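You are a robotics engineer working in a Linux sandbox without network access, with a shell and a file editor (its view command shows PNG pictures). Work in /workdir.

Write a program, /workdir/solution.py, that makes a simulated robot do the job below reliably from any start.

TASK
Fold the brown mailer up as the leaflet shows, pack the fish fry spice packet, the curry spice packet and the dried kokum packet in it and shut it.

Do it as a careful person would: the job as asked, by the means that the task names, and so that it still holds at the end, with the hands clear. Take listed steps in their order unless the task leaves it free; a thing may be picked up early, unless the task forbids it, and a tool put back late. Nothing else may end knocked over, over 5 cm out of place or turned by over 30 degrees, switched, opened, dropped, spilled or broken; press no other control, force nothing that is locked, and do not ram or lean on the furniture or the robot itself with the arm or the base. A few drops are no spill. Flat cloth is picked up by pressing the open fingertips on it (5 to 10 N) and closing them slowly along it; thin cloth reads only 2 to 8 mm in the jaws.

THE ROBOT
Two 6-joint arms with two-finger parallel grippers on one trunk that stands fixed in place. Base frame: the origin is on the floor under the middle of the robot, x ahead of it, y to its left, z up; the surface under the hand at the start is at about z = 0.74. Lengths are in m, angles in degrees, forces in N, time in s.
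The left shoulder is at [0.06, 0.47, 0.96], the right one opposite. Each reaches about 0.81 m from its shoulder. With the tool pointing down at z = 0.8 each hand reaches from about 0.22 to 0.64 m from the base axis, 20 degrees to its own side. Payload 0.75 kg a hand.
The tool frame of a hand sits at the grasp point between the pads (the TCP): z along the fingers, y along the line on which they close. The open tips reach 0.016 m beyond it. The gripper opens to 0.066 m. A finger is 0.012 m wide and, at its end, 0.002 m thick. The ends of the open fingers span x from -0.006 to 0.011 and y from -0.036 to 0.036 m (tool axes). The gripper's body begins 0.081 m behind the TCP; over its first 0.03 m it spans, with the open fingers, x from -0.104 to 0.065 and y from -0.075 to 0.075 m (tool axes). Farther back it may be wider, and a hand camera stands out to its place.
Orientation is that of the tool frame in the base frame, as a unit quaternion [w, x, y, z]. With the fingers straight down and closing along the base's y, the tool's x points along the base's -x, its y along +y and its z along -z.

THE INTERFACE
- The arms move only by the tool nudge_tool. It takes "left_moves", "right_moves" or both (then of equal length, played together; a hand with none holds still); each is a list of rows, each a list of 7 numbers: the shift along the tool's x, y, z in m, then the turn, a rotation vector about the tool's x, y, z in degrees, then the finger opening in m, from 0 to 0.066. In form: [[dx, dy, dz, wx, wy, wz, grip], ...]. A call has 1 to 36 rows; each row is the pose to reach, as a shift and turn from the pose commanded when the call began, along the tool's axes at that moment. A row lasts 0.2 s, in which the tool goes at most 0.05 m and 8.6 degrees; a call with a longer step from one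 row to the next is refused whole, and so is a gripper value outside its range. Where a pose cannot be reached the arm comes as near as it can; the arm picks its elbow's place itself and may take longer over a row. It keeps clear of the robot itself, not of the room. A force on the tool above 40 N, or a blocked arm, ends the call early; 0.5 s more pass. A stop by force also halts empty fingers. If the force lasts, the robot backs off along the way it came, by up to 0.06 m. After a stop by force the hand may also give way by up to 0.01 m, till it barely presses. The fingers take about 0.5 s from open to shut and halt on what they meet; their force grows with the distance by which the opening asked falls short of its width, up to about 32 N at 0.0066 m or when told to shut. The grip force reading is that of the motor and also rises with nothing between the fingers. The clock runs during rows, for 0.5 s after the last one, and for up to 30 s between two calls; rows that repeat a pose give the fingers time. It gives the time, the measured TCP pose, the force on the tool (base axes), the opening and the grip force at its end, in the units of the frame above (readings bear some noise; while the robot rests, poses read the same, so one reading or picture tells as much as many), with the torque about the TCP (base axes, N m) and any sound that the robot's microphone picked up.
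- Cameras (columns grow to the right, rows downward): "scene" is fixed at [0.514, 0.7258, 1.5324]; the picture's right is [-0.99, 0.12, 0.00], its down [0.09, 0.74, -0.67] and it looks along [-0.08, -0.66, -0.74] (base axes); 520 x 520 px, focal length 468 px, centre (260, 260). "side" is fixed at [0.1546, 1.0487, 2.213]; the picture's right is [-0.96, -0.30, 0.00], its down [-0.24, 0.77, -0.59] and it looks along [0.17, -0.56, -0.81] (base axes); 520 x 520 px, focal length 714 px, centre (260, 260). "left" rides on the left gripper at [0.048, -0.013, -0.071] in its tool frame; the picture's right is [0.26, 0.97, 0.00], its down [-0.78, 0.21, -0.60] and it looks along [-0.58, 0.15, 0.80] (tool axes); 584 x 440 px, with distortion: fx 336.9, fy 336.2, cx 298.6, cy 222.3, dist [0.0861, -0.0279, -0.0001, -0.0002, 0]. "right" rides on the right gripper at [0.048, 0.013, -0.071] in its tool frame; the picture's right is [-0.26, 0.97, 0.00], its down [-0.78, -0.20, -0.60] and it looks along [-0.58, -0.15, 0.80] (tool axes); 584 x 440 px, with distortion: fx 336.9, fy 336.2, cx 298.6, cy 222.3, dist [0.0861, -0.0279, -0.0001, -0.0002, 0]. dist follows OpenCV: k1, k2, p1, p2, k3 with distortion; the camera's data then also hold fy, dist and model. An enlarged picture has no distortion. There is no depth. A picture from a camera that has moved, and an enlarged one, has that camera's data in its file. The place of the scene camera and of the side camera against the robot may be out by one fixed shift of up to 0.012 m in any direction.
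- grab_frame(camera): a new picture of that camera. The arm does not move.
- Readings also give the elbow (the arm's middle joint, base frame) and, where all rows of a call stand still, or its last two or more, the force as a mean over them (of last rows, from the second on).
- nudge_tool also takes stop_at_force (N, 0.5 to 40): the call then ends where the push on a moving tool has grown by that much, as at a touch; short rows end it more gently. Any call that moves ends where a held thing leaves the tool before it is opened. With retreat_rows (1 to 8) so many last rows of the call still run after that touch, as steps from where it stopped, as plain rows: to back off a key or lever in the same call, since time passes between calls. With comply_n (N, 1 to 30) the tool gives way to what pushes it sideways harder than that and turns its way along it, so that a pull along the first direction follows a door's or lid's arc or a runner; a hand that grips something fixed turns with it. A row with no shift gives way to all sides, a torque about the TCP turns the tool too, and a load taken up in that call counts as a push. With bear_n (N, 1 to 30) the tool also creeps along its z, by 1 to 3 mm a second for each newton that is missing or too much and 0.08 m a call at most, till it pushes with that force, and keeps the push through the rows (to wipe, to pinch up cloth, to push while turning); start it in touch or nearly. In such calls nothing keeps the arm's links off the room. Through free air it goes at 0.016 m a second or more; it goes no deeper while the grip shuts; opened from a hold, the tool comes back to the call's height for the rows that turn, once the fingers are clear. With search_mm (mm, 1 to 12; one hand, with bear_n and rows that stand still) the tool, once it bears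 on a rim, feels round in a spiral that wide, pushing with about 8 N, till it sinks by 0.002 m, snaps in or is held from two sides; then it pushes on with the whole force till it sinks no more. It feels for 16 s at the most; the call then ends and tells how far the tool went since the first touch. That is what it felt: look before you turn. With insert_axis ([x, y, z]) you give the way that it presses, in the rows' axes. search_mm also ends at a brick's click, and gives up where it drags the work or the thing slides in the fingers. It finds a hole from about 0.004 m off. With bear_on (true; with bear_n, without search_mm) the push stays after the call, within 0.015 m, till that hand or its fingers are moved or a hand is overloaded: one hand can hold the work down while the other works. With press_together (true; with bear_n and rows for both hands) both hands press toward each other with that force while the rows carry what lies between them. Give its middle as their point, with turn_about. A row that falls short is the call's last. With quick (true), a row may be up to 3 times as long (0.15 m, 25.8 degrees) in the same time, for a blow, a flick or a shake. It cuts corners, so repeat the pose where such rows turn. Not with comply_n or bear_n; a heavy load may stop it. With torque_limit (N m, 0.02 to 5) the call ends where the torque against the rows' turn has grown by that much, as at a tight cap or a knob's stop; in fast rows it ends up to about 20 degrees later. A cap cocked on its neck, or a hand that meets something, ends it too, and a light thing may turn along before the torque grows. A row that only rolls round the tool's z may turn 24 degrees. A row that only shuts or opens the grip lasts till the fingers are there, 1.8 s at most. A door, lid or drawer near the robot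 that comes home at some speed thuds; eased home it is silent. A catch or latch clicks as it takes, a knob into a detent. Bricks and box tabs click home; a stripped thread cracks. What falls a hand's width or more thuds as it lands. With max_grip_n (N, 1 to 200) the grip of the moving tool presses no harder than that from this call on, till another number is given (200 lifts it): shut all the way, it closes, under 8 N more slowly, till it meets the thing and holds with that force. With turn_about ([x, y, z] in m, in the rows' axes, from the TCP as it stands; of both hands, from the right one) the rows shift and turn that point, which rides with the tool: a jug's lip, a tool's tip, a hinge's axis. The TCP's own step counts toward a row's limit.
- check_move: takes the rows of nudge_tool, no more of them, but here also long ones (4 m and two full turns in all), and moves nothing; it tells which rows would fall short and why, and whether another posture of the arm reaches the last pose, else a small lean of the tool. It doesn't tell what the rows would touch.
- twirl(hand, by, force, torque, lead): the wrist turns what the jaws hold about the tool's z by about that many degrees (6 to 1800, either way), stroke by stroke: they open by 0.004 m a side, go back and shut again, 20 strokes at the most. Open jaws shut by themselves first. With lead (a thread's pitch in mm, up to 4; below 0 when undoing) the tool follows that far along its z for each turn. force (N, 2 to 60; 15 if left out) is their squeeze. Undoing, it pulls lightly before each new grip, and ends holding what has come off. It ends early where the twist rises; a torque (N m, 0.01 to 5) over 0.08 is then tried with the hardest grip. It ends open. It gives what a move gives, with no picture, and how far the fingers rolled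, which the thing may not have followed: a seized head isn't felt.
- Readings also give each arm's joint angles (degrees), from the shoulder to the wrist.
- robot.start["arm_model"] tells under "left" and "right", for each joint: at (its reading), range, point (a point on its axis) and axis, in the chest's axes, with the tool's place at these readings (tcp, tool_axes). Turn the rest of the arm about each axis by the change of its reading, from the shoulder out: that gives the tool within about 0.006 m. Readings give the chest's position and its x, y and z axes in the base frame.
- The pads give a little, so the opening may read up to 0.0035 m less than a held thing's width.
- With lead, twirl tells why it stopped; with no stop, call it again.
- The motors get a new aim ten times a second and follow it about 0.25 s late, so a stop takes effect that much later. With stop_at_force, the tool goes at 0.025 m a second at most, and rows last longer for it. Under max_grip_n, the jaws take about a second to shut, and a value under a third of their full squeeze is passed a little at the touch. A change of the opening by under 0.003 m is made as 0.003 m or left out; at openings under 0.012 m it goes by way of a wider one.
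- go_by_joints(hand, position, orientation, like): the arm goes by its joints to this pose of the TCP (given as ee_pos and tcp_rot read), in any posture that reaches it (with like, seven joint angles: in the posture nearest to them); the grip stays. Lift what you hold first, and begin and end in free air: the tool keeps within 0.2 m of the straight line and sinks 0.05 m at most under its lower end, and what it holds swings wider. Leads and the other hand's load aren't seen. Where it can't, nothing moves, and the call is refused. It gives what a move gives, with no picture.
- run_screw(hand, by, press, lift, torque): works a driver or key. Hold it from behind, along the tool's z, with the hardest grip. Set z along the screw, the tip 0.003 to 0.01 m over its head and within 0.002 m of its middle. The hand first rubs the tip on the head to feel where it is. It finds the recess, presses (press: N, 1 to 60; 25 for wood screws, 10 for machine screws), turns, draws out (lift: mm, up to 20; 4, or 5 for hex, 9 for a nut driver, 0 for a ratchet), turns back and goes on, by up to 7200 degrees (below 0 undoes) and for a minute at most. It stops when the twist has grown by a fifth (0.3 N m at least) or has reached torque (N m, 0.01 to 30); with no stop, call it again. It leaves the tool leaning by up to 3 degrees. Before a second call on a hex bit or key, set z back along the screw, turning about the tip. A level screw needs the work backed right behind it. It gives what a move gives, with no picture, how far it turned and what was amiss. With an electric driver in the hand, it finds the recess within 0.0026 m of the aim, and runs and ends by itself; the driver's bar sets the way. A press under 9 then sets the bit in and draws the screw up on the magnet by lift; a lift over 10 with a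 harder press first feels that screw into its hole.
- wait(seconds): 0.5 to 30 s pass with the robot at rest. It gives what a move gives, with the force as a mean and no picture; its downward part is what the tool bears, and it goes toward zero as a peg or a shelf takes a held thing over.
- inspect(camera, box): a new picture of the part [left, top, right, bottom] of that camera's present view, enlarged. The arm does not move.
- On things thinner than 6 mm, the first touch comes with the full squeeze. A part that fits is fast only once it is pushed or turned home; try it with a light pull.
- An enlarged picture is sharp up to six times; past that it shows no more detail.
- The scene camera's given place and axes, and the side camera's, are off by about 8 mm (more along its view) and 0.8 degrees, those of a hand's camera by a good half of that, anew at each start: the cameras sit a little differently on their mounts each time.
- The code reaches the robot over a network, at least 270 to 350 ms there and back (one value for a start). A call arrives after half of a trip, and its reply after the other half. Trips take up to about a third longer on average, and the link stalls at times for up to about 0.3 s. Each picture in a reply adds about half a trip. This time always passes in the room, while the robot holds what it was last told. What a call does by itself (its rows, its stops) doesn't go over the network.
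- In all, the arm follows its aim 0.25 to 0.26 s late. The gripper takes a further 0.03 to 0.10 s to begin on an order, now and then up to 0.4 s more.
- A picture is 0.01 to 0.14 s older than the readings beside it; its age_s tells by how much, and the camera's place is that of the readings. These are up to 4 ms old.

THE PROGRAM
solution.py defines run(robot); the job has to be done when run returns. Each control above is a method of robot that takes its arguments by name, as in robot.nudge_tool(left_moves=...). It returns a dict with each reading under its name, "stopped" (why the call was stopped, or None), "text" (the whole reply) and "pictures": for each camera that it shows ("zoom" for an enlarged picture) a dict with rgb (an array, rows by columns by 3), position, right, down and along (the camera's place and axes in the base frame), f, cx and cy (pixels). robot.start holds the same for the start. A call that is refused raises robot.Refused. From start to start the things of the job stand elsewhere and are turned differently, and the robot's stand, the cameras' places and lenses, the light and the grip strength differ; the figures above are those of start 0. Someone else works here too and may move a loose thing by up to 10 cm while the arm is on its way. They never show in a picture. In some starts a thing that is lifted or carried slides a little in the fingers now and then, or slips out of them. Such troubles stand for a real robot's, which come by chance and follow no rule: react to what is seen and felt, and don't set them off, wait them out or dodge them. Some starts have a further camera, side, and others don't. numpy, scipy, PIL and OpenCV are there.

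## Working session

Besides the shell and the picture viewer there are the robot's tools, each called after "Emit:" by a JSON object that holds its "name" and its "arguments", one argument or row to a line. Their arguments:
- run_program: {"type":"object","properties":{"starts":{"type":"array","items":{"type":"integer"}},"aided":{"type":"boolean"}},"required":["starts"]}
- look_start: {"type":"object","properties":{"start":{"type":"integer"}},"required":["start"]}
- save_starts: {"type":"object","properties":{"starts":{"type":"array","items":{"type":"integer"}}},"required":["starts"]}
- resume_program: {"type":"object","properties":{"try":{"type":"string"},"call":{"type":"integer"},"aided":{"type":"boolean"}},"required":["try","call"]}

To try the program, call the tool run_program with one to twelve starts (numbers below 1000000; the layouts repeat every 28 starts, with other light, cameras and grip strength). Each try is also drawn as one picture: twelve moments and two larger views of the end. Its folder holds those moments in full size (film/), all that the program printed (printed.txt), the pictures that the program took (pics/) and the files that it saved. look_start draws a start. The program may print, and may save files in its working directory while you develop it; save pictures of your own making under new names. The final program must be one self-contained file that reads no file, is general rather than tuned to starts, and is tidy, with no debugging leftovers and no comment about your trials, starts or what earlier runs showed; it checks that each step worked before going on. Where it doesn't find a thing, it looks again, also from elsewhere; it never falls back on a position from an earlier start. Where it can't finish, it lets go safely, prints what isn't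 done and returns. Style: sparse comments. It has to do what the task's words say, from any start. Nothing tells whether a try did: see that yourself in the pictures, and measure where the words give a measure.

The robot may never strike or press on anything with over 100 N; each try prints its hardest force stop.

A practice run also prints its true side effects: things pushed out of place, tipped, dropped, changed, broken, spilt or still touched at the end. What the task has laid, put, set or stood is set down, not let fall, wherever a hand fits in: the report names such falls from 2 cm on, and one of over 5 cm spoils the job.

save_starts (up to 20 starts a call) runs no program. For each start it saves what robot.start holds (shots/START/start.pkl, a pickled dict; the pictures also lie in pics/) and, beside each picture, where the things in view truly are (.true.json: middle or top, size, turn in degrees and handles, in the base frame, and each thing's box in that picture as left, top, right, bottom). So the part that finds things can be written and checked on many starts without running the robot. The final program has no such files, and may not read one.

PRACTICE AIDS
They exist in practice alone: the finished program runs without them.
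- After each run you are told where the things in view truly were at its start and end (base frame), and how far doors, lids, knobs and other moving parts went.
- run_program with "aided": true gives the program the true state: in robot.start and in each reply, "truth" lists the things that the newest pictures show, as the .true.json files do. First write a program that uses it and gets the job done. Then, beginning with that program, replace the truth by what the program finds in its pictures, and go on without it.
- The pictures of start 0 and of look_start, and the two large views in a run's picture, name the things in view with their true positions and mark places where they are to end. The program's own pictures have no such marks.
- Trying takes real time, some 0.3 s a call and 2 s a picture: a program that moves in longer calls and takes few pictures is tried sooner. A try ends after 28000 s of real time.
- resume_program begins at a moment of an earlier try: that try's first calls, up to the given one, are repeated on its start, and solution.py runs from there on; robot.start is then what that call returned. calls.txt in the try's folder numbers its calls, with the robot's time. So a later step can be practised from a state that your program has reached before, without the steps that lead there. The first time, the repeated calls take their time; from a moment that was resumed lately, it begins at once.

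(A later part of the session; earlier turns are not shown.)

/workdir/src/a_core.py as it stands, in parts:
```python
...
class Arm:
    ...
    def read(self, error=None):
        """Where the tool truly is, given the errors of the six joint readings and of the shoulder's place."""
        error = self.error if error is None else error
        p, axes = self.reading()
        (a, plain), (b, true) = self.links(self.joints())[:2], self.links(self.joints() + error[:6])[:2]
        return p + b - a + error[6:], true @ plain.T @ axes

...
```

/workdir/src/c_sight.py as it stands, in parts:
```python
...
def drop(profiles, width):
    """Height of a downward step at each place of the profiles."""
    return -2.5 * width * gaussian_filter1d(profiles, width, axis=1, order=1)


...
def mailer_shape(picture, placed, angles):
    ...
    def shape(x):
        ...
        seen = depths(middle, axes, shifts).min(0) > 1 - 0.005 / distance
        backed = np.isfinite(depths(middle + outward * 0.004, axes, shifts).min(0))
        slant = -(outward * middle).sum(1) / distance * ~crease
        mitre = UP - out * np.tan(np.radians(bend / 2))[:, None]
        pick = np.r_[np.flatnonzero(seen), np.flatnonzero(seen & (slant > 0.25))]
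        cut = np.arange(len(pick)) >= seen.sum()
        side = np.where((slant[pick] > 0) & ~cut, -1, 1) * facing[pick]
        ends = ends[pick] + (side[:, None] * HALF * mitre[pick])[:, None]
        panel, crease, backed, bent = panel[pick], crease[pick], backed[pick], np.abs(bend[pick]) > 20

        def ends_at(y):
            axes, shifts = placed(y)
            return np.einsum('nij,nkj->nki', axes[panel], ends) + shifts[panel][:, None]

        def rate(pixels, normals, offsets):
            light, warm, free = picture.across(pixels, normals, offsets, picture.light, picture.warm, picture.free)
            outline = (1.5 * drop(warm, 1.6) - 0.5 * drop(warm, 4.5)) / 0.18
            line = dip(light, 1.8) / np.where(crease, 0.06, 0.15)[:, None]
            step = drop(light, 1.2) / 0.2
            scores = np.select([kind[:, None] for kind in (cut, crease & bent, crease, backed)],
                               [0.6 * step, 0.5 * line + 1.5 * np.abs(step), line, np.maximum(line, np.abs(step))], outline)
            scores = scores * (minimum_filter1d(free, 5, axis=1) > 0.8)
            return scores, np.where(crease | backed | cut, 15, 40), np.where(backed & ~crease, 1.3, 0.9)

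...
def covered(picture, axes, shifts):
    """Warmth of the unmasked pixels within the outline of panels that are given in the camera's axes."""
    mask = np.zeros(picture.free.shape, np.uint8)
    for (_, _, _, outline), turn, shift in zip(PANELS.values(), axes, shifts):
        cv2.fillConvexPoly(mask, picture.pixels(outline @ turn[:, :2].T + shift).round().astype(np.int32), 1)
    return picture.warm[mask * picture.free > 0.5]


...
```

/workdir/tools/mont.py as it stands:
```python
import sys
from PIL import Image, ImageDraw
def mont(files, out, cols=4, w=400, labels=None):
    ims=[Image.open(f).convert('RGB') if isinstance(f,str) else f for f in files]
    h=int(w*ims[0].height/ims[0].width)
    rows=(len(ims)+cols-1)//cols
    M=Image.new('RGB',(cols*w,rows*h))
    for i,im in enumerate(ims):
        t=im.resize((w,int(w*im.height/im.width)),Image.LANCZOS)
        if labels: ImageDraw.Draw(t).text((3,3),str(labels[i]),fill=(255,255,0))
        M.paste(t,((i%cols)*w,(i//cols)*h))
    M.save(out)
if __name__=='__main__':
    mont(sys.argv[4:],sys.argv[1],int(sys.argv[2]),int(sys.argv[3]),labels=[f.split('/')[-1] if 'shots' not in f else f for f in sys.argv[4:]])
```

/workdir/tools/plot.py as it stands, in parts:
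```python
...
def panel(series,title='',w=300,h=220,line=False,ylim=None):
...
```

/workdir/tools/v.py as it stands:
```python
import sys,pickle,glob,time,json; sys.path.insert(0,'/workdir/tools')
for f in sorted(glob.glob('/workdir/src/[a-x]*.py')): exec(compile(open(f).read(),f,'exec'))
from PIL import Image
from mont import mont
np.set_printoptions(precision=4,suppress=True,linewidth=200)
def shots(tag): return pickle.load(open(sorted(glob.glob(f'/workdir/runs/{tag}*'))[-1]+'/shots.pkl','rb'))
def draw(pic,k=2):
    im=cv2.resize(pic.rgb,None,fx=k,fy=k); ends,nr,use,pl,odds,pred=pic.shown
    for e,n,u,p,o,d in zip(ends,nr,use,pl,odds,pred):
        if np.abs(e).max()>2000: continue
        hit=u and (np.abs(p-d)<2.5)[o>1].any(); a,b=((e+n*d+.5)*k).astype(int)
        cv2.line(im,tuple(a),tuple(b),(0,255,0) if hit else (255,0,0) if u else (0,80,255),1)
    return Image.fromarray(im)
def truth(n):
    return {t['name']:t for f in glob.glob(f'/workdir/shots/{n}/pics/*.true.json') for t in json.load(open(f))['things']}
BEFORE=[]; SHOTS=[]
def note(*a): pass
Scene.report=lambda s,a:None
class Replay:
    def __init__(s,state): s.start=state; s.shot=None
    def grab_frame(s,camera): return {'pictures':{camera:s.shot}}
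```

```bash
cd /workdir && cat src/z_dev.py; cat nt lg zm; cat tools/c.py tools/ov.py; nproc; ls runs | tail -20
```

```text
import pickle, sys, traceback, base64
np.set_printoptions(precision=4,suppress=True,linewidth=200)
LOG=open('log.txt','w'); NOTE=open('notes.txt','w'); SHOTS=[]; CALLS=[]; T={}; SEEN=[]; BEFORE=[]; CHECK={}
SHORT={'front wall':'front','back wall':'back','lid':'lid','tuck flap':'tuck'}
for _s in('left','right'): SHORT.update({f'{_s} {a}':_s[0]+b for a,b in(('front ear','fe'),('back ear','be'),('outer wall','out'),('wall top','top'),('inner wall','in'),('lid wing','wing'))})
KNOWN={'stopped','text','clock','chest position','chest axes','pictures','truth','stops so far'}
def say(*a): print(*a,file=LOG,flush=True)
def note(*a): say('##',*a); print(*a,file=NOTE,flush=True)
def absorb(r):
    if r.get('truth'): SEEN[:]=[]
    for t in r.get('truth') or []:
        n=t['name'].replace('brown mailer ',''); n=SHORT.get(n,n); T[n]=t; SEEN.append(n)
def tangles(): return ' '.join('%s=%.0f'%(n,T[n]['now']) for n in sorted(SEEN) if abs(T[n].get('now',0))>1.5)
def tframe():
    m=T['brown mailer']; return np.array([*m['centre'][:2],TABLE]),(m['yaw']+90+90)%180-90
def tbox(): return '%.0f %.0f %.0f %.0f/%.0f'%(*(np.array(T['brown mailer']['centre'])-[0,0,.7415])*1e3,tframe()[1],T['brown mailer'].get('tilt',0)) if 'brown mailer' in SEEN else ''
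def tfind(k): return next((t for n,t in T.items() if n.startswith(k) and n in SEEN),None)
def terr(k,x):
    t=tfind(k); return '?' if t is None else '%.0f %.0f %.0f %.0f'%(*(x[:3]-t['centre'])*1e3,(x[3]-t['yaw']+90)%180-90)
def tpack(k):
    t=tfind(k)
    if t is None or 'brown mailer' not in T: return ''
    c,y=tframe(); return 'in box %s yaw %.0f tilt %.0f'%((rot_z(-y)@(t['centre']-c)*1e3).round(),(t['yaw']-y)%180,t['tilt'])
class Spy:
    def __init__(s,robot): s.r=robot; s.start=robot.start; s.Refused=robot.Refused; s.last=robot.start; absorb(robot.start)
    def __getattr__(s,name):
        def call(**k):
            r=getattr(s.r,name)(**k); absorb(r); d={a:b for a,b in r.items() if a not in('pictures','text')}; d['call']=(name,k); CALLS.append(d)
            if 'left_ee_pos' in r: s.last=d
            for p in r.get('pictures',{}).values(): SHOTS.append(dict(cam=k.get('camera'),box=k.get('box'),pic=p,r={a:b for a,b in s.last.items() if a!='pictures'},n=len(CALLS),T={n:T[n] for n in SEEN}))
            return r
        return call
def _log(s,arms):
    r=s.state
    for a in arms: say(len(CALLS),'%.0fs'%r['clock'],a.name[0],(a.read()[0]*1e3).round().astype(int),((a.read()[0]-a.aim[0])*1e3).round().astype(int),'F',a.force().round().astype(int),'w%.1f'%(a.width()*1e3),r['stopped'] or '',*[f'{k}: {v}' for k,v in r.items() if k not in KNOWN and not k.startswith(('left','right'))],'|',tbox(),tangles())
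    for k,v in r.items():
        if 'out of reach' in k: note(len(CALLS),'REACH',k[:5],v[:150])
Rig.log=_log
def _mark(s,tag,cam=None):
    if cam: s.rig.robot.grab_frame(camera=cam)
    note(len(CALLS),tag,'|',tbox(),tangles())
Job.mark=_mark
def _report(s,arm):
    d=(s.pose-[*tframe()[0][:2],tframe()[1]])*[1e3,1e3,1] if 'brown mailer' in SEEN else s.pose*[1e3,1e3,1]; sd=np.sqrt(np.diag(s.cov))[33:]
    A=[f"{n}={a:.0f}"+(f"({T[n]['now']:.0f})" if n in SEEN else '')+('?'*int(e>3)) for (n,a),e in zip(s.angles.items(),sd) if abs(a)>2.5 or n in SEEN and abs(T[n]['now'])>2.5]
    note(len(CALLS),'look',arm.name[0],'/'.join(map(str,s.scores)),'%.0f %.0f %.1f'%tuple(d),*A)
Scene.report=_report
def zoom(job,cam='side',size=.22):
    P=job.pics; cam=cam if cam in P else 'scene'; c=P[cam]; d=job.place([0,0,.06])-c['position']; z=d@c['along']; u=c['f']*(d@c['right'])/z+c['cx']; v=c['f']*(d@c['down'])/z+c['cy']; w=min(250,c['f']*size/z)
    u=np.clip(u,w,520-w); v=np.clip(v,w,520-w); job.rig.robot.inspect(camera=cam,box=[int(u-w),int(v-w),int(u+w),int(v+w)])
def _plain(o): return {k:v for k,v in vars(o).items() if k not in('rig','scene','left','right','picture','mounted','robot','latest')}
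def checkpoint(j,name):
    st={k:v for k,v in j.rig.state.items() if k not in('pictures','text','truth','arm_model')}
    CHECK[name]=pickle.dumps(dict(n=len(CALLS),job=_plain(j),scene=_plain(j.scene),left=_plain(j.left),right=_plain(j.right),state=st,mounted=[a.name for a in j.scene.mounted]))
    pickle.dump(CHECK,open('check.pkl','wb')); note(len(CALLS),'%.0fs'%st['clock'],'>>',name)
WANT=dict(back_wall=dict(back=62),front_wall=dict(front=55),left_ears=dict(lfe=75,lbe=75),left_side=dict(lout=75),left_latch=dict(ltop=70,back=85),
          right_ears=dict(rfe=75,rbe=75),right_flap=dict(rout=8),right_side=dict(rout=75),right_latch=dict(rtop=70),fold_tuck=dict(tuck=50),left_wing=dict(lwing=85),right_wing=dict(rwing=85),shut=dict(lid=85,tuck=80))
def run(robot):
    try:
        spy=Spy(robot); skip=None; troubles=0
        if RESUME:
            c=pickle.loads(base64.b64decode(RESUME[1])); spy.start=spy.last=c['state']; j=Job(spy); skip=RESUME[0]; CALLS.extend([None]*c['n'])
            for o,k in((j,'job'),(j.scene,'scene'),(j.left,'left'),(j.right,'right')): vars(o).update(c[k])
            j.scene.mounted={getattr(j,h) for h in c['mounted']}
        else: j=Job(spy); j.pics={k:{a:b for a,b in p.items() if a!='rgb'} for k,p in robot.start['pictures'].items()}
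        for task,steps in Job.TASKS.items():
            again=''
            while True:
                try:
                    if again and task!='find the mailer': checkpoint(j,'trouble'+again); j.take_stock()
                    for f in steps:
                        if skip and f.__name__!=skip: continue
                        skip=None
                        checkpoint(j,f.__name__+again)
                        if f.__name__==STOP: return
                        f(j)
                        bad=[(n,T[n]['now']) for n,lo in WANT.get(f.__name__,{}).items() if n in SEEN and T[n]['now']<lo]
                        if bad: zoom(j); checkpoint(j,'bad'); raise Exception(f'truth after {f.__name__}: {bad}')
                    break
                except Trouble as e:
                    note('TROUBLE',str(e)[:200],[(f.name,f.lineno) for f in traceback.extract_tb(e.__traceback__)][1:]); print('TROUBLE',e); zoom(j)
                    troubles+=1; again=str(troubles)
                    if troubles>TRIES: raise
        j.rig.travel({a:j.park(a) for a in(j.left,j.right)}); checkpoint(j,'end')
    except Exception as e:
        note('FAILED',repr(e)[:200],[(f.name,f.lineno) for f in traceback.extract_tb(e.__traceback__)][1:]); print('FAILED',repr(e)[:100])
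    finally: pickle.dump(SHOTS,open('shots.pkl','wb')); pickle.dump(CALLS,open('log.pkl','wb')); pickle.dump(BEFORE,open('before.pkl','wb'))
#!/bin/bash
for d in $(ls -d /workdir/runs/${1}* | tail -${2:-1}); do echo "== $(basename $d)"; sed 's/  */ /g; s/\[ /[/g; s/ \]/]/g; s/\b0\./\./g' $d/notes.txt | cut -c1-260; done
#!/bin/bash
d=$(ls -d /workdir/runs/* | tail -1); [ -n "$2" ] && d=$(ls -d /workdir/runs/$2* | tail -1)
tail -n +${1:-1} $d/log.txt | sed 's/  */ /g; s/\[ /[/g; s/ \]/]/g; s/\b0\./\./g' | cut -c1-300
#!/usr/bin/env python3
# ./zm [runprefix] [first] [last]: zoom pictures of a run side by side
import sys,glob
from PIL import Image
a=sys.argv[1:]; d=sorted(glob.glob('/workdir/runs/'+(a[0] if a and a[0]!='l' else '')+'*'))[-1]
F=sorted(glob.glob(d+'/pics/*zoom.png')); F=F[int(a[1]) if len(a)>1 else -2:int(a[2]) if len(a)>2 else None]
w=min(520,1400//min(len(F),4)); n=min(len(F),4); m=Image.new('RGB',(w*n,w*((len(F)+n-1)//n)))
for i,f in enumerate(F): m.paste(Image.open(f).resize((w,w)),(w*(i%n),w*(i//n)))
m.save('/workdir/view/m1.png'); print(len(F))
# clearances of designed poses, in the mailer's frame
exec(open('/workdir/tools/v.py').read())
import model as Mo, b as Bb
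from scipy.spatial import cKDTree
def job(pose):
    j=Job(Replay(pickle.load(open('/workdir/shots/0/start.pkl','rb')))); j.scene.x[30:33]=pose; return j
def local(j,pose): R=rot_z(-j.scene.pose[2]); return R@(pose[0]-j.place([0,0,0])),R@pose[1],pose[2]
def cl(j,arm,pose,A,skip=.012,lim=12,other=None):
    p,R,w=local(j,pose); d=Mo.clear(p,R,w,A,arm.name,skip); q=arm.solve(*pose[:2]); X=pose[0]+Mo.cloud(w,arm.name)[0]@pose[1].T
    d['plat']=np.maximum(X[:,0]-.175,X[:,2]-.83).min()
    if other: o=j.left if arm is j.right else j.right; d['hand']=cKDTree(other[0]+Mo.cloud(other[2],o.name)[0]@other[1].T).query(X)[0].min()-.005
    return ' '.join('%s=%.0f'%(n,v*1e3) for n,v in d.items() if v*1e3<lim)+' | '+('NO IK' if q is None else ' '.join('%.0f'%x for x in q[2:]))
# ov.py RUN i j ... : overlay of looks (index into before.pkl, negative from the end) refitted with the present code
exec(open('/workdir/tools/v.py').read())
def relook(tag,i,edit=None,**kw):
    d=sorted(glob.glob(f'/workdir/runs/{tag}*'))[-1]; S=pickle.load(open(d+'/shots.pkl','rb')); B=pickle.load(open(d+'/before.pkl','rb'))[i]; s=S[B['shot']]
    rp=Replay(s['r']); rp.shot=s['pic']; rig=Rig(rp); sc=Scene(rig); sc.x,sc.cov=B['x'].copy(),B['cov'].copy(); sc.mounted={rig.left,rig.right}
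    if edit: edit(sc)
    arm=getattr(rig,s['cam']); sc.level=dict(B.get('level') or {s['cam']:{'066':.305,'005':.3}.get(tag[:3],.26 if s['cam']=='left' else .33)})
    sc.found=sc.look(arm,**{**B.get('guesses',{}),**kw}); return sc,s
if __name__=='__main__':
    ims=[]
    for i in sys.argv[2:]:
        sc,s=relook(sys.argv[1],int(i)); ims.append(draw(sc.picture)); print(s['n'],round(sc.score),sc.pose,{k:round(v) for k,v in sc.angles.items() if abs(v)>2})
    mont(ims,'/workdir/view/m1.png',min(2,len(ims)),760,sys.argv[2:])
2
052_start23
053_start23
054_start23
055_start23
056_start23
057_start23
058_start23
059_start23
060_start23
061_start23
062_start23
063_start23
064_start23
065_start23
066_start0
066_start5
067_start0
067_start11
067_start25
067_start5
```

```bash
cd /workdir && ./nt 067_start5 | sed -E 's/ (lid|tuck|[lr]wing|rbe|rfe)=[^ ]*//g' | cut -c1-200 | head -150
```

```text
== 067_start5
0 0s >> find
fingers 42
3 look l 98/m174 0 12 3.0
5 look l 132/m109 1 8 1.3
7 look l 81 0 8 1.2
fingers 45
10 look r 158/m142 1 5 1.2
12 look r 157 1 5 1.1
12 19s >> back_wall
19 look l 136/m125 0 5 1.0
24 look l 118 -0 5 .8
hold off [1. -4. 4.]
29 pried -8.7/1.8 1.3/1.7 41.4/47.0 | 337 236 0 1/0
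32 look l 47/46 -2 1 .7
37 pried -8.5/1.3 3.6/2.4 40.1/47.7 | 339 237 2 0/1
40 look l 45/50/m30/m35 1 3 .3
45 look l 52 1 2 -.1
hold off [-2. . 4.]
48 pinched 1.9 | 338 235 -1 0/0
49 farthest w 1.9 | 335 236 -1 1/0 back=90
55 look l 101/114/113 0 5 .4 back=41(40)
62 look l 110/m98 -0 5 1.0 back=37
66 look l 110 -0 4 1.1 back=36(37) lbe=-3?
hold off [-1. -3. 5.]
69 pinched 1.9 | 379 249 -1 -3/0 back=36
71 farthest w 2.3 | 374 252 -1 0/0 back=150 lbe=-40
77 look l 53/130/130/m-45/m116/m120 -1 3 .7 back=77(78) lbe=-22
77 143s >> front_wall
82 look l 135 1 3 .6 back=79(78) lbe=-21
hold off [-4. -1. 4.]
87 pried -8.9/1.9 .5/2.6 25.3/44.3 | 373 247 -1 0/0 back=78 lfe=62
90 look l 101/99 1 3 1.1 back=79(78) lfe=-0(28) lbe=-20
95 pried -8.8/2.1 8.4/3.3 32.0/43.4 | 373 247 -1 0/0 back=78 lfe=74
98 look l 104/100 2 3 1.2 back=80(78) lfe=-1(36) lbe=-19
103 pried -8.1/2.2 8.7/3.1 33.0/43.5 | 373 247 -1 0/0 back=78 lfe=75
106 look l 109/103 1 3 1.2 back=79(78) lfe=-0(38) lbe=-19
111 pried -8.8/2.2 8.7/3.5 32.7/43.0 | 373 247 -1 0/0 back=78 lfe=74
114 look l 109/106 1 3 1.2 back=79(78) lfe=-1(39) lbe=-20
TROUBLE a flap stays flat on the table [('front_wall', 1063), ('lift_front', 1033), ('lift_flap', 941)]
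115 210s >> trouble1
123 look l 150/146/128/103 -0 3 1.4 front=-5(1) back=78(78) lfe=-1(39) lbe=-23(-20)
123 225s >> back_wall1
123 225s >> front_wall1
128 look l 112 1 3 1.2 back=79(78) lfe=-0(39) lbe=-22
hold off [-3. . 4.]
133 pried -8.2/2.4 8.6/4.1 32.5/43.1 | 373 247 -1 0/0 back=78 lfe=75
136 look l 99/96 1 3 1.3 back=79(78) lfe=-1(40) lbe=-20
141 pried -8.3/2.4 7.9/4.0 32.6/42.7 | 373 247 -1 0/0 back=78 lfe=75
144 look l 101/105 0 3 1.2 front=3(1) back=79(78) lfe=29(41)? lbe=-20
147 pinched .0 | 381 226 -1 4/0 back=76 lfe=27
151 look l 68/70 -1 14 .9 front=5(0) back=79(75) lfe=44(41) lbe=-22
156 look l 105/m99 1 5 1.2 back=77(75) lfe=41(41) lbe=-21?
hold off [-4. 9. 4.]
159 pinched .0 | 393 200 -1 9/0 back=74 lfe=32
163 look l 76/66/m115/m107 1 6 1.2 back=75(74) lfe=41(41) lbe=-22(-20)
170 look l 137/m125 -0 4 1.3 back=72 lfe=41(40)? lbe=-23
177 look l 136 -1 3 .9 back=72 lfe=41(40)? lbe=-23(-19)
182 look l 126 1 4 .7 back=73(72) lfe=40(40) lbe=-22?
hold off [-4. -1. 4.]
185 pinched .0 | 394 225 -1 -2/0 back=73 lfe=20
189 look l 109/87/m125/m123 0 6 1.5 back=73(73) lfe=32(32) lbe=-22
194 look l 142 1 5 1.4 back=74(73) lfe=31(32) lbe=-21?
hold off [. -4. 4.]
197 pinched 1.9 | 394 225 -1 -2/0 back=73 lfe=50
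198 farthest w 6.5 | 398 226 3 -3/2 back=77 front=40 lfe=44 rout=2
203 look l 116/120 0 6 .7 front=19(18) back=77(77) lfe=36(36) lbe=-20
207 look l 136 -0 6 .6 front=19(18) back=77(76) lfe=36(36) lbe=-20
hold off [-. -2. 4.]
211 front held | 435 215 3 -15/2 back=74 front=106 lfe=32 lout=-8 rout=2
214 look l -108/-91/-65/-64/m53/m127/m124/m127 1 7 .8 front=61(61) back=76(74) lfe=-1(32) lbe=-22
217 390s >> hold_front1
219 look l 155/m137 -0 6 1.1 front=63 back=74 lfe=-0(32) lbe=-22
222 front pinched 2.7 | 437 214 -1 -13/0 back=74 front=89 lfe=32
224 look l 132/m118 1 4 1.0 front=88(87) back=73(74) lfe=-3(32) lbe=-20
224 400s >> left_ears1
227 flap pinched 3.0 | 436 211 -1 -14/0 back=90 front=88 lbe=172 lfe=32
228 flap free | 436 211 -1 -14/0 back=83 front=88 lbe=94 lfe=32
230 look l 64/94/88/m72/m86/m86 -1 4 1.3 front=88(88) back=83(83) lfe=0(32) lbe=34(94)?
233 flap pinched 3.4 | 436 210 -1 -14/0 back=88 front=88 lbe=172 lfe=32
234 flap free | 436 210 -1 -14/0 back=83 front=88 lbe=99 lfe=32
236 look l 98/104/110 -0 5 1.2 front=89(88) back=83(83) lfe=1(32) lbe=97(99)
239 flap pinched 3.4 | 435 210 -1 -13/0 back=88 front=88 lbe=172 lfe=32
240 flap free | 435 210 -1 -13/0 back=83 front=88 lbe=101 lfe=32
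242 look l 104/104/119 -0 4 .3 front=90(88) back=83(83) lfe=-5(32) lbe=98(101)
TROUBLE an ear on the left does not fold in [('left_ears', 1127), ('fold_ears', 1124)]
243 438s >> trouble2
251 look l 94/100/116/m97/m97/m108 0 5 .8 front=77(61) back=79(78) lfe=-1(32) lbe=99(101)
251 454s >> back_wall2
251 454s >> front_wall2
252 454s >> hold_front2
254 look l 138 -1 6 1.1 front=63(61) back=78(78) lfe=-2(32) lbe=98(101)
257 front pinched 3.0 | 453 202 -1 -9/0 back=77 front=85 lfe=32
259 look l 137/m138 2 4 .8 front=85(84) back=77(77) lfe=-4(32) lbe=100
259 466s >> left_ears2
262 flap pinched 3.8 | 453 201 -1 -10/0 back=88 front=86 lbe=172 lfe=32
263 flap free | 453 200 -1 -10/0 back=83 front=86 lbe=102 lfe=32
266 flap pinched 3.4 | 455 197 -1 -12/0 back=82 front=87 lbe=102 lfe=172
267 flap free | 455 197 -1 -12/0 back=82 front=87 lbe=102 lfe=93
269 look l 101/110/118/m86/m101/m109 2 3 1.5 front=87(87) back=82(82) lfe=95(93) lbe=99
272 flap pinched 4.2 | 458 194 -1 -14/0 back=80 front=87 lbe=102 lfe=172
273 flap free | 458 194 -1 -13/0 back=80 front=87 lbe=102 lfe=98
273 501s >> left_side2
275 look l 134 2 3 .6 front=87(87) back=81(80) lfe=100(98) lbe=101
280 pried -8.2/1.3 1.2/1.8 53.2/68.1 | 457 195 -1 -13/0 back=80 front=88 lbe=102 lfe=98 lin=45 lout=11 ltop=16
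283 look l 85/85/m60/m70 2 0 1.6 front=87(88) back=81(80) lfe=101(98) lbe=102 ltop=4? lin=15(18)?
286 rolled | 456 195 -1 -12/0 back=80 front=88 lbe=90 lfe=92 lin=133 lout=90 ltop=19
286 528s >> left_latch2
288 pinched up [-18.9 109.3 14.6] low [-18.9 101.3 14.6] F [-. . -1.] click 0 | 455 196 -1 -11/0 back=80 front=88 lbe=90 lfe=90 lin=122 lout=90 ltop=58
290 pushed up [-19.4 118.2 19.9] low [-19.6 99.6 19.9] F [1. -5. -4.] click 0 | 454 197 0 -11/0 back=80 front=88 lbe=90 lfe=90 lin=123 lout=90 ltop=55
291 dragged up [-20.1 120.2 11.4] low [-20.1 101.2 11.4] F [-1. -5. 4.] click 0 | 454 197 -1 -11/0 back=80 front=88 lbe=90 lfe=90 lin=120 lout=90 ltop=60
293 hover up [32.7 103.3 91.1] low [-8.4 91.4 69.6] F [-3. -5. 3.] click 0 | 454 198 -1 -10/0 back=80 front=88 lbe=89 lfe=90 lin=102 lout=87 ltop=34
294 landed up [31.7 105.1 80.4] low [-9.5 93.1 59.] F [-3. -6. 5.] click 0 | 454 198 -1 -10/0 back=80 front=88 lbe=90 lfe=90 lin=123 lout=90 ltop=44
295 closed up [32.3 103.6 79.4] low [-9.4 95.1 57.4] F [-. -7. 6.] click 0 | 454 198 -1 -10/0 back=81 front=88 lbe=90 lfe=90 lin=122 lout=90 ltop=54
296 pressed up [32.5 103.6 77.2] low [-10.2 95.3 54.6] F [-5. -8. 30.] click 0 | 454 198 -1 -10/0 back=81 front=87 lbe=89 lfe=89 lin=107 lout=90 ltop=70
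297 closed up [31.1 101.5 77.8] low [-11.2 96.4 56.] F [2. -8. .] click 0 | 454 198 -1 -10/0 back=81 front=87 lbe=90 lfe=90 lin=111 lout=90 ltop=69
298 pressed up [31.2 102.1 75.9] low [-11.6 96.7 53.5] F [-5. -9. 23.] click 0 | 454 198 -1 -10/0 back=81 front=87 lbe=89 lfe=90 lin=105 lout=90 ltop=75
302 pinched up [-19.1 110.8 12.6] low [-19. 102.8 12.6] F [1. 2. 1.] click 0 | 453 198 0 -10/0 back=81 front=87 lbe=90 lfe=90 lin=118 lout=90 ltop=62
304 pushed up [-19.1 121.2 20.4] low [-19.2 102.6 20.4] F [3. -5. -3.] click 0 | 453 199 0 -10/0 back=81 front=87 lbe=90 lfe=90 lin=119 lout=90 ltop=60
305 dragged up [-19.1 121.3 11.1] low [-19. 102.3 11.1] F [1. -4. 4.] click 0 | 453 199 -1 -10/0 back=81 front=87 lbe=90 lfe=90 lin=118 lout=90 ltop=62
307 hover up [32.8 106.8 89.4] low [-9.7 91.9 67.4] F [-3. -6. 2.] click 0 | 453 199 -1 -10/0 back=81 front=87 lbe=89 lfe=90 lin=100 lout=88 ltop=42
308 landed up [32.4 110.4 81.] low [-9.9 96. 59.] F [-2. -3. 4.] click 0 | 453 199 -1 -10/0 back=81 front=87 lbe=90 lfe=90 lin=118 lout=90 ltop=56
309 closed up [31.9 105.7 79.1] low [-9.2 97.4 57.6] F [3. -7. .] click 0 | 453 199 -1 -10/0 back=81 front=87 lbe=90 lfe=90 lin=113 lout=90 ltop=67
310 pressed up [32.2 105.8 76.8] low [-9.8 97.5 54.6] F [-5. -9. 25.] click 1 | 453 199 -1 -10/0 back=81 front=87 lbe=90 lfe=89 lin=100 lout=90 ltop=80
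315 588s >> right_ears
317 look l 120/m108 4 2 .6 front=87(87) back=89 lfe=90(90)? lbe=92 lout=88 ltop=82(80)? lin=98(100)?
320 wall held 8.4 | 450 199 -1 -10/0 back=88 front=88 lbe=90 lfe=90 lin=100 lout=90 ltop=80
321 carried | 449 199 -1 -10/0 back=88 front=88 lbe=90 lfe=90 lin=100 lout=90 ltop=80
323 carried | 354 246 -1 -5/0 back=88 front=88 lbe=90 lfe=90 lin=101 lout=90 ltop=80
325 look r 131/m129 1 6 1.2 front=86(88) back=90(88) lfe=91(90)? lbe=91(90)? lout=87(90) ltop=82(80)? lin=98(101)
328 flap pinched 3.4 | 357 250 0 -3/0 back=89 lbe=90 lfe=90 lin=101 lout=90 ltop=80
329 flap free | 357 250 -1 -3/0 lbe=90 lfe=90 lin=101 lout=90 ltop=79
331 look r 132/128/131/m117/m114/m111 2 5 .5 front=84(88) back=91(89) lfe=90(90)? lbe=90(90)? lout=89(90) ltop=85(79)? lin=99(101)?
334 flap pinched 4.2 | 359 251 -1 -2/0 back=89 lbe=90 lfe=90 lin=101 lout=90 ltop=79
335 flap free | 359 251 -1 -2/0 lbe=90 lfe=90 lin=101 lout=90 ltop=79
338 flap pinched 3.4 | 360 252 -1 -2/0 front=89 lbe=90 lfe=90 lin=101 lout=90 ltop=79
339 flap free | 360 252 -1 -2/0 front=89 lbe=90 lfe=90 lin=101 lout=90 ltop=79
341 look r 128/130/125 1 6 .7 front=90(89) back=91(89) lfe=94(90)? lbe=89(90)? lout=91(90) ltop=84(79)? lin=99(101)?
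344 flap pinched 3.8 | 361 252 0 -1/0 front=89 lbe=90 lfe=90 lin=101 lout=90 ltop=79
345 flap free | 361 252 -1 -2/0 front=89 lbe=90 lfe=90 lin=101 lout=90 ltop=79
345 655s >> right_flap
347 look r 163 1 8 1.0 front=85(89) back=90(89) lfe=95(90)? lbe=87(90)? lout=93(90) ltop=83(79)? lin=100(101)?
348 carried | 357 258 21 -2/11 back=89 front=89 lbe=90 lfe=90 lin=101 lout=90 ltop=79
350 under | 357 259 22 -2/11 back=89 front=89 lbe=90 lfe=90 lin=102 lout=90 ltop=79 rin=2 rout=4 rtop=2
351 carried | 356 257 0 -1/1 back=89 front=89 lbe=90 lfe=90 lin=101 lout=90 ltop=79 rin=10 rout=16 rtop=10
352 raised | 356 257 -1 -1/0 lbe=90 lfe=90 lin=102 lout=90 ltop=79 rin=6 rout=69 rtop=7
355 look r 56/135/m41/m123 3 6 .1 front=88(89) back=91(89) lfe=95(90)? lbe=87(90)? lout=93(90)? ltop=82(79)? lin=100(102)? rout=31 rin=3(1)?
355 676s >> right_side
358 carried | 321 107 -1 1/0 back=89 front=89 lbe=90 lfe=90 lin=102 lout=90 ltop=78
362 look l 105/m92 4 4 1.2 front=90(89) back=90(89) lfe=95(90)? lbe=87(90)? lout=90(90) ltop=82(77)? lin=100(102)? rout=31
```

```bash
cd /workdir && python3 tools/ov.py 067_start5 15 16 17 18
```

```text
90 101 [0.3743 0.25   1.1307] {'back': 79, 'lid': -33, 'tuck': -3, 'lbe': -20, 'lwing': -8, 'rbe': -19, 'rwing': -7}
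98 104 [0.3745 0.2501 1.2223] {'back': 80, 'lid': -33, 'tuck': -3, 'lbe': -19, 'lwing': -8, 'rbe': -19, 'rwing': -7}
106 109 [0.3736 0.2503 1.1568] {'back': 79, 'lid': -32, 'tuck': -3, 'lbe': -19, 'lwing': -8, 'rbe': -19, 'rwing': -7}
114 109 [0.3741 0.2503 1.1928] {'back': 79, 'lid': -32, 'tuck': -3, 'lbe': -20, 'lwing': -8, 'rbe': -19, 'rwing': -7}
```

View /workdir/view/m1.png

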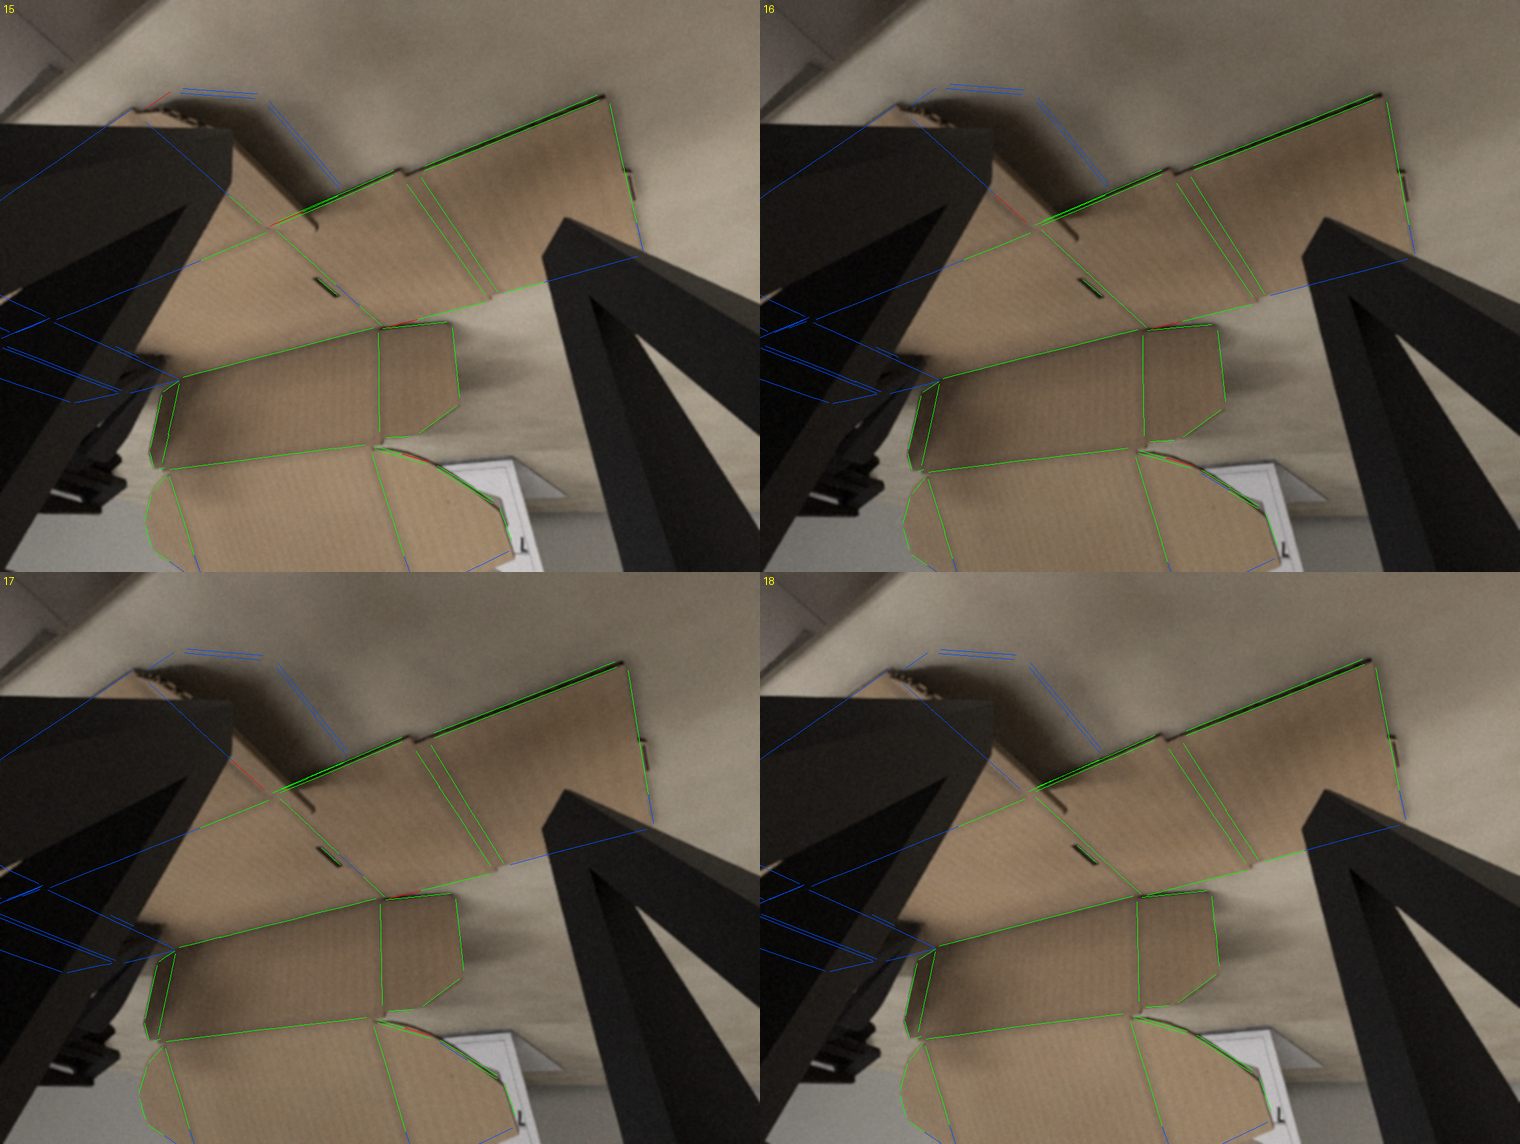

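```bash
cd /workdir && cat tools/ev.py tools/v.py; cp -r src old/src_067; time python3 tools/ev.py 067_start5 | tail -40
```

```text
# ev.py RUN... : refit every recorded look with the present code; print misses against the truth
exec(open('/workdir/tools/ov.py').read().split("if __name__")[0])
def one(a):
    tag,i=a; d=sorted(glob.glob(f'/workdir/runs/{tag}*'))[-1]
    def edit(sc):
        T=pickle.load(open(d+'/shots.pkl','rb'))[pickle.load(open(d+'/before.pkl','rb'))[i]['shot']]['T']; sd=np.sqrt(np.diag(sc.cov))
        for k,n in enumerate(sc.CREASES):
            if n in T and abs(sc.x[33+k]-T[n]['now'])>2*sd[33+k]+2: sc.x[33+k]=T[n]['now']
    sc,s=relook(tag,i,edit); T=s['T']; sd=dict(zip(sc.CREASES,np.sqrt(np.diag(sc.cov))[33:])); G=pickle.load(open(d+'/before.pkl','rb'))[i].get('guesses',{})
    E={n:(a-T[n]['now'],sd[n]) for n,a in sc.angles.items() if n in T and (sd[n]>.25 or n in G)}
    return tag,i,sc.scores,E,G
if __name__=='__main__':
    from multiprocessing import Pool
    J=[(t,i) for t in sys.argv[1:] for i in range(len(pickle.load(open(sorted(glob.glob(f'/workdir/runs/{t}*'))[-1]+'/before.pkl','rb'))))]
    t0=time.time(); R=Pool(2).map(one,J); A=[]
    for tag,i,sc,E,G in R:
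        bad={n:'%+.0f~%.0f'%e for n,e in E.items() if abs(e[0])>6 and (n in G or abs(e[0])>3*e[1])}; A+=[abs(e[0]) for n,e in E.items()]
        if bad: print(tag,i,sc,list(G),bad)
    print(len(R),'looks, mean score %.0f, angle error mean %.2f median %.2f, %.0f s'%(np.mean([max(r[2]) for r in R]),np.mean(A),np.median(A),time.time()-t0))
import sys,pickle,glob,time,json; sys.path.insert(0,'/workdir/tools')
for f in sorted(glob.glob('/workdir/src/[a-x]*.py')): exec(compile(open(f).read(),f,'exec'))
from PIL import Image
from mont import mont
np.set_printoptions(precision=4,suppress=True,linewidth=200)
def shots(tag): return pickle.load(open(sorted(glob.glob(f'/workdir/runs/{tag}*'))[-1]+'/shots.pkl','rb'))
def draw(pic,k=2):
    im=cv2.resize(pic.rgb,None,fx=k,fy=k); ends,nr,use,pl,odds,pred=pic.shown
    for e,n,u,p,o,d in zip(ends,nr,use,pl,odds,pred):
        if np.abs(e).max()>2000: continue
        hit=u and (np.abs(p-d)<2.5)[o>1].any(); a,b=((e+n*d+.5)*k).astype(int)
        cv2.line(im,tuple(a),tuple(b),(0,255,0) if hit else (255,0,0) if u else (0,80,255),1)
    return Image.fromarray(im)
def truth(n):
    return {t['name']:t for f in glob.glob(f'/workdir/shots/{n}/pics/*.true.json') for t in json.load(open(f))['things']}
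BEFORE=[]; SHOTS=[]
def note(*a): pass
Scene.report=lambda s,a:None
class Replay:
    def __init__(s,state): s.start=state; s.shot=None
    def grab_frame(s,camera): return {'pictures':{camera:s.shot}}
067_start5 15 ['101', '99'] ['lfe', 'shift', 'turn'] {'lfe': '-29~3'}
067_start5 16 ['104', '100'] ['lfe', 'shift', 'turn'] {'lfe': '-36~3'}
067_start5 17 ['109', '103'] ['lfe', 'shift', 'turn'] {'lfe': '-39~3'}
067_start5 18 ['109', '106'] ['lfe', 'shift', 'turn'] {'lfe': '-40~3'}
067_start5 21 ['99', '96'] ['lfe', 'shift', 'turn'] {'lfe': '-41~3'}
067_start5 22 ['101', '105'] ['lfe', 'shift', 'turn'] {'lfe': '-12~4'}
067_start5 33 ['-108', '-91', '-65', '-64', 'm53', 'm127', 'm124', 'm127'] ['front', 'shift', 'turn'] {'lfe': '-33~1'}
067_start5 36 ['109', '112', '117'] ['lbe', 'shift', 'turn'] {'rwing': '+9~1'}
067_start5 48 ['128', '130', '125'] ['rfe', 'shift', 'turn'] {'rfe': '-59~4'}
067_start5 52 ['111', 'm90'] ['shift', 'turn'] {'ltop': '-17~5', 'lin': '+17~4'}
067_start5 53 ['77'] ['shift', 'turn'] {'front': '+8~0'}
067_start5 58 ['-7', '84', '88', '88', 'm-7', 'm27', 'm70', 'm73'] ['lid', 'tuck', 'shift', 'turn'] {'lwing': '+15~2', 'rbe': '+12~3'}
067_start5 59 ['118', 'm106'] ['shift', 'turn'] {'lbe': '+9~2'}
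067_start5 62 ['16', '54', '98', '103', 'm1', 'm45', 'm82', 'm78'] ['lid', 'tuck', 'shift', 'turn'] {'lfe': '+12~4'}Traceback (most recent call last):
  File "/workdir/tools/ev.py", line 19, in <module>
    print(len(R),'looks, mean score %.0f, angle error mean %.2f median %.2f, %.0f s'%(np.mean([max(r[2]) for r in R]),np.mean(A),np.median(A),time.time()-t0))
                                                                                      ~~~~~~~^^^^^^^^^^^^^^^^^^^^^^^^
    return _methods._mean(a, axis=axis, dtype=dtype,
           ~~~~~~~~~~~~~~^^^^^^^^^^^^^^^^^^^^^^^^^^^
                          out=out, **kwargs)
                          ^^^^^^^^^^^^^^^^^^
    ret = umr_sum(arr, axis, dtype, out, keepdims, where=where)
TypeError: the resolved dtypes are not compatible with add.reduce. Resolved (dtype('<U4'), dtype('<U4'), dtype('<U8'))

real	0m21.061s
user	0m37.949s
sys	0m1.860s
```

```bash
cd /workdir && sed -i "s/np.mean(\[max(r\[2\]) for r in R\])/np.mean([max(float(x.strip('m')) for x in r[2]) for r in R])/" tools/ev.py && python3 tools/ev.py 067_start0 067_start11 067_start25 067_start5 066_start0 066_start5 | cut -c1-200 > /tmp/ev_base.txt; cat /tmp/ev_base.txt
python3 - <<'E'
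import re
p='/workdir/src/c_sight.py'; s=open(p).read()
s=s.replace("""            step = drop(light, 1.2) / 0.2
""","""            step = drop(light, 1.2) / 0.2
            outline = np.maximum(outline, step / 3 * raised[:, None])
""")
s=s.replace("""        panel, crease, backed, bent = panel[pick], crease[pick], backed[pick], np.abs(bend[pick]) > 20
""","""        panel, crease, backed, bent = panel[pick], crease[pick], backed[pick], np.abs(bend[pick]) > 20
        raised = (middle[pick] - shifts[0]) @ axes[0][:, 2] > 0.004
""")
s=s.replace("""    return picture.warm[mask * picture.free > 0.5]
""","""    return picture.warm[(mask * picture.free > 0.5) & (picture.light > np.percentile(picture.light, 75) - 0.6)]
""")
open(p,'w').write(s)
E
python3 tools/ev.py 067_start0 067_start11 067_start25 067_start5 066_start0 066_start5 | cut -c1-200
```

```text
067_start25 18 ['-85', '-83', '-44', '-43', 'm95', 'm159', 'm163', 'm156'] ['front', 'shift', 'turn'] {'lfe': '-24~2'}
067_start25 30 ['147', '152', '152'] ['lfe', 'shift', 'turn'] {'lfe': '-65~9'}
067_start25 33 ['103', '102', '120', '152'] ['lout', 'ltop', 'lin', 'shift', 'turn'] {'ltop': '+12~5', 'lin': '-11~5'}
067_start25 34 ['160'] ['shift', 'turn'] {'ltop': '+13~3', 'lin': '-13~4'}
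067_start5 15 ['101', '99'] ['lfe', 'shift', 'turn'] {'lfe': '-29~3'}
067_start5 16 ['104', '100'] ['lfe', 'shift', 'turn'] {'lfe': '-36~3'}
067_start5 17 ['109', '103'] ['lfe', 'shift', 'turn'] {'lfe': '-39~3'}
067_start5 18 ['109', '106'] ['lfe', 'shift', 'turn'] {'lfe': '-40~3'}
067_start5 21 ['99', '96'] ['lfe', 'shift', 'turn'] {'lfe': '-41~3'}
067_start5 22 ['101', '105'] ['lfe', 'shift', 'turn'] {'lfe': '-12~4'}
067_start5 33 ['-108', '-91', '-65', '-64', 'm53', 'm127', 'm124', 'm127'] ['front', 'shift', 'turn'] {'lfe': '-33~1'}
067_start5 36 ['109', '112', '117'] ['lbe', 'shift', 'turn'] {'rwing': '+9~1'}
067_start5 48 ['128', '130', '125'] ['rfe', 'shift', 'turn'] {'rfe': '-59~4'}
067_start5 52 ['111', 'm90'] ['shift', 'turn'] {'ltop': '-17~5', 'lin': '+17~4'}
067_start5 53 ['77'] ['shift', 'turn'] {'front': '+8~0'}
067_start5 58 ['-7', '84', '88', '88', 'm-7', 'm27', 'm70', 'm73'] ['lid', 'tuck', 'shift', 'turn'] {'lwing': '+15~2', 'rbe': '+12~3'}
067_start5 59 ['118', 'm106'] ['shift', 'turn'] {'lbe': '+9~2'}
067_start5 62 ['16', '54', '98', '103', 'm1', 'm45', 'm82', 'm78'] ['lid', 'tuck', 'shift', 'turn'] {'lfe': '+12~4'}
066_start0 18 ['39', '18', '75', '67', 'm99', 'm95', 'm161', 'm169'] ['front'] {'lfe': '-20~1'}
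066_start5 8 ['47', '43'] ['lwing'] {'lwing': '-7~1'}
167 looks, mean score 125, angle error mean 2.48 median 1.18, 53 s
067_start0 12 ['-44', '-38', '-39', '-45', 'm-8', 'm8', 'm107', 'm105'] ['back', 'lid', 'shift', 'turn'] {'lwing': '-11~2'}
067_start25 18 ['-85', '-64', '-40', '-45', 'm93', 'm165', 'm163', 'm157'] ['front', 'shift', 'turn'] {'lfe': '-24~2'}
067_start25 20 ['16', '96', '73', '136', 'm85', 'm96', 'm150', 'm140'] ['front', 'shift', 'turn'] {'front': '-12~0', 'lfe': '-10~1', 'rfe': '+7~1'}
067_start25 30 ['162', '160', '161'] ['lfe', 'shift', 'turn'] {'lfe': '-112~1'}
067_start25 31 ['174'] ['shift', 'turn'] {'lfe': '-7~2'}
067_start25 33 ['109', '108', '132', '132'] ['lout', 'ltop', 'lin', 'shift', 'turn'] {'ltop': '+7~6', 'lin': '-42~5'}
067_start25 34 ['174'] ['shift', 'turn'] {'ltop': '+13~3', 'lin': '-13~4'}
067_start5 18 ['113', '109'] ['lfe', 'shift', 'turn'] {'lfe': '-40~3'}
067_start5 21 ['96', '97'] ['lfe', 'shift', 'turn'] {'lfe': '-24~2'}
067_start5 22 ['100', '110'] ['lfe', 'shift', 'turn'] {'lfe': '-12~4'}
067_start5 33 ['-107', '-101', '-56', '-59', 'm56', 'm127', 'm127', 'm127'] ['front', 'shift', 'turn'] {'lfe': '-33~1'}
067_start5 56 ['135'] ['shift', 'turn'] {'rbe': '+12~2'}
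067_start5 58 ['-7', '84', '84', '87', 'm-5', 'm26', 'm69', 'm71'] ['lid', 'tuck', 'shift', 'turn'] {'lwing': '+15~3', 'rbe': '+12~3'}
067_start5 59 ['118', 'm105'] ['shift', 'turn'] {'lbe': '+10~2'}
067_start5 62 ['19', '55', '98', '96', 'm3', 'm45', 'm82', 'm78'] ['lid', 'tuck', 'shift', 'turn'] {'lfe': '+16~2'}
066_start0 18 ['49', '38', '70', '82', 'm106', 'm98', 'm169', 'm171'] ['front'] {'lfe': '-20~1'}
167 looks, mean score 128, angle error mean 2.38 median 1.25, 54 s
```

```bash
cd /workdir && for cfg in "1000 0.6" "4 0.9" "4 0.75"; do set -- $cfg; sed -i -E "s#step / [0-9.]+ \* raised#step / $1 * raised#; s#(picture.light > np.percentile\(picture.light, 75\) - )[0-9.]+#\1$2#" src/c_sight.py; echo "== $cfg"; python3 tools/ev.py 067_start0 067_start11 067_start25 067_start5 066_start0 066_start5 | sed -E "s/\['[-m0-9][^]]*\] \[[^]]*\]//; s/067_start//" | tr -d "'" | tr '\n' ';' | cut -c1-1200; echo; done
```

```text
== 1000 0.6
25 18  {lfe: -24~2};25 30  {lfe: -65~9};25 33  {ltop: +12~5, lin: -11~5};25 34  {ltop: +13~3, lin: -13~4};5 18  {lfe: -40~3};5 21  {lfe: -10~7};5 22  {lfe: -12~4};5 33  {lfe: -33~1};5 36  {rwing: +9~1};5 48  {rfe: -59~4};5 52  {ltop: -17~5, lin: +17~4};5 53  {front: +8~0};5 58  {lwing: +15~2, rbe: +12~3};5 59  {lbe: +9~2};5 62  {lfe: +12~4};066_start0 18  {lfe: -20~1};066_start5 8  {lwing: -7~1};167 looks, mean score 125, angle error mean 2.31 median 1.19, 54 s;

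== 4 0.9
25 18  {lfe: -24~2};25 20  {front: -12~0, rfe: +7~1};25 31  {lfe: -7~2};25 32  {lin: -6~4};25 33  {ltop: +12~5, lin: -11~5};25 34  {ltop: +13~3, lin: -13~4};5 18  {lfe: -40~3};5 21  {lfe: -41~3};5 22  {lfe: -12~4};5 23  {lfe: +7~1};5 33  {lfe: -33~1};5 53  {front: +8~0};5 58  {lwing: +15~3, rbe: +12~3};5 59  {lbe: +9~2};5 62  {lfe: +16~2};066_start0 18  {lfe: -20~1};066_start0 21  {rwing: +12~1};167 looks, mean score 127, angle error mean 2.20 median 1.19, 54 s;

== 4 0.75
25 18  {lfe: -24~2};25 20  {front: -12~0, rfe: +7~1};25 31  {lfe: -7~2};25 32  {lin: -6~4};25 33  {ltop: +12~5, lin: -11~5};25 34  {ltop: +13~3, lin: -13~4};5 18  {lfe: -40~3};5 21  {lfe: -41~3};5 22  {lfe: -12~4};5 23  {lfe: +7~1};5 33  {lfe: -33~1};5 53  {front: +8~0};5 58  {lwing: +15~3, rbe: +12~3};5 59  {lbe: +9~2};5 62  {lfe: +16~2};066_start0 18  {lfe: -20~1};066_start0 21  {rwing: +12~1};167 looks, mean score 127, angle error mean 2.20 median 1.19, 55 s;
```

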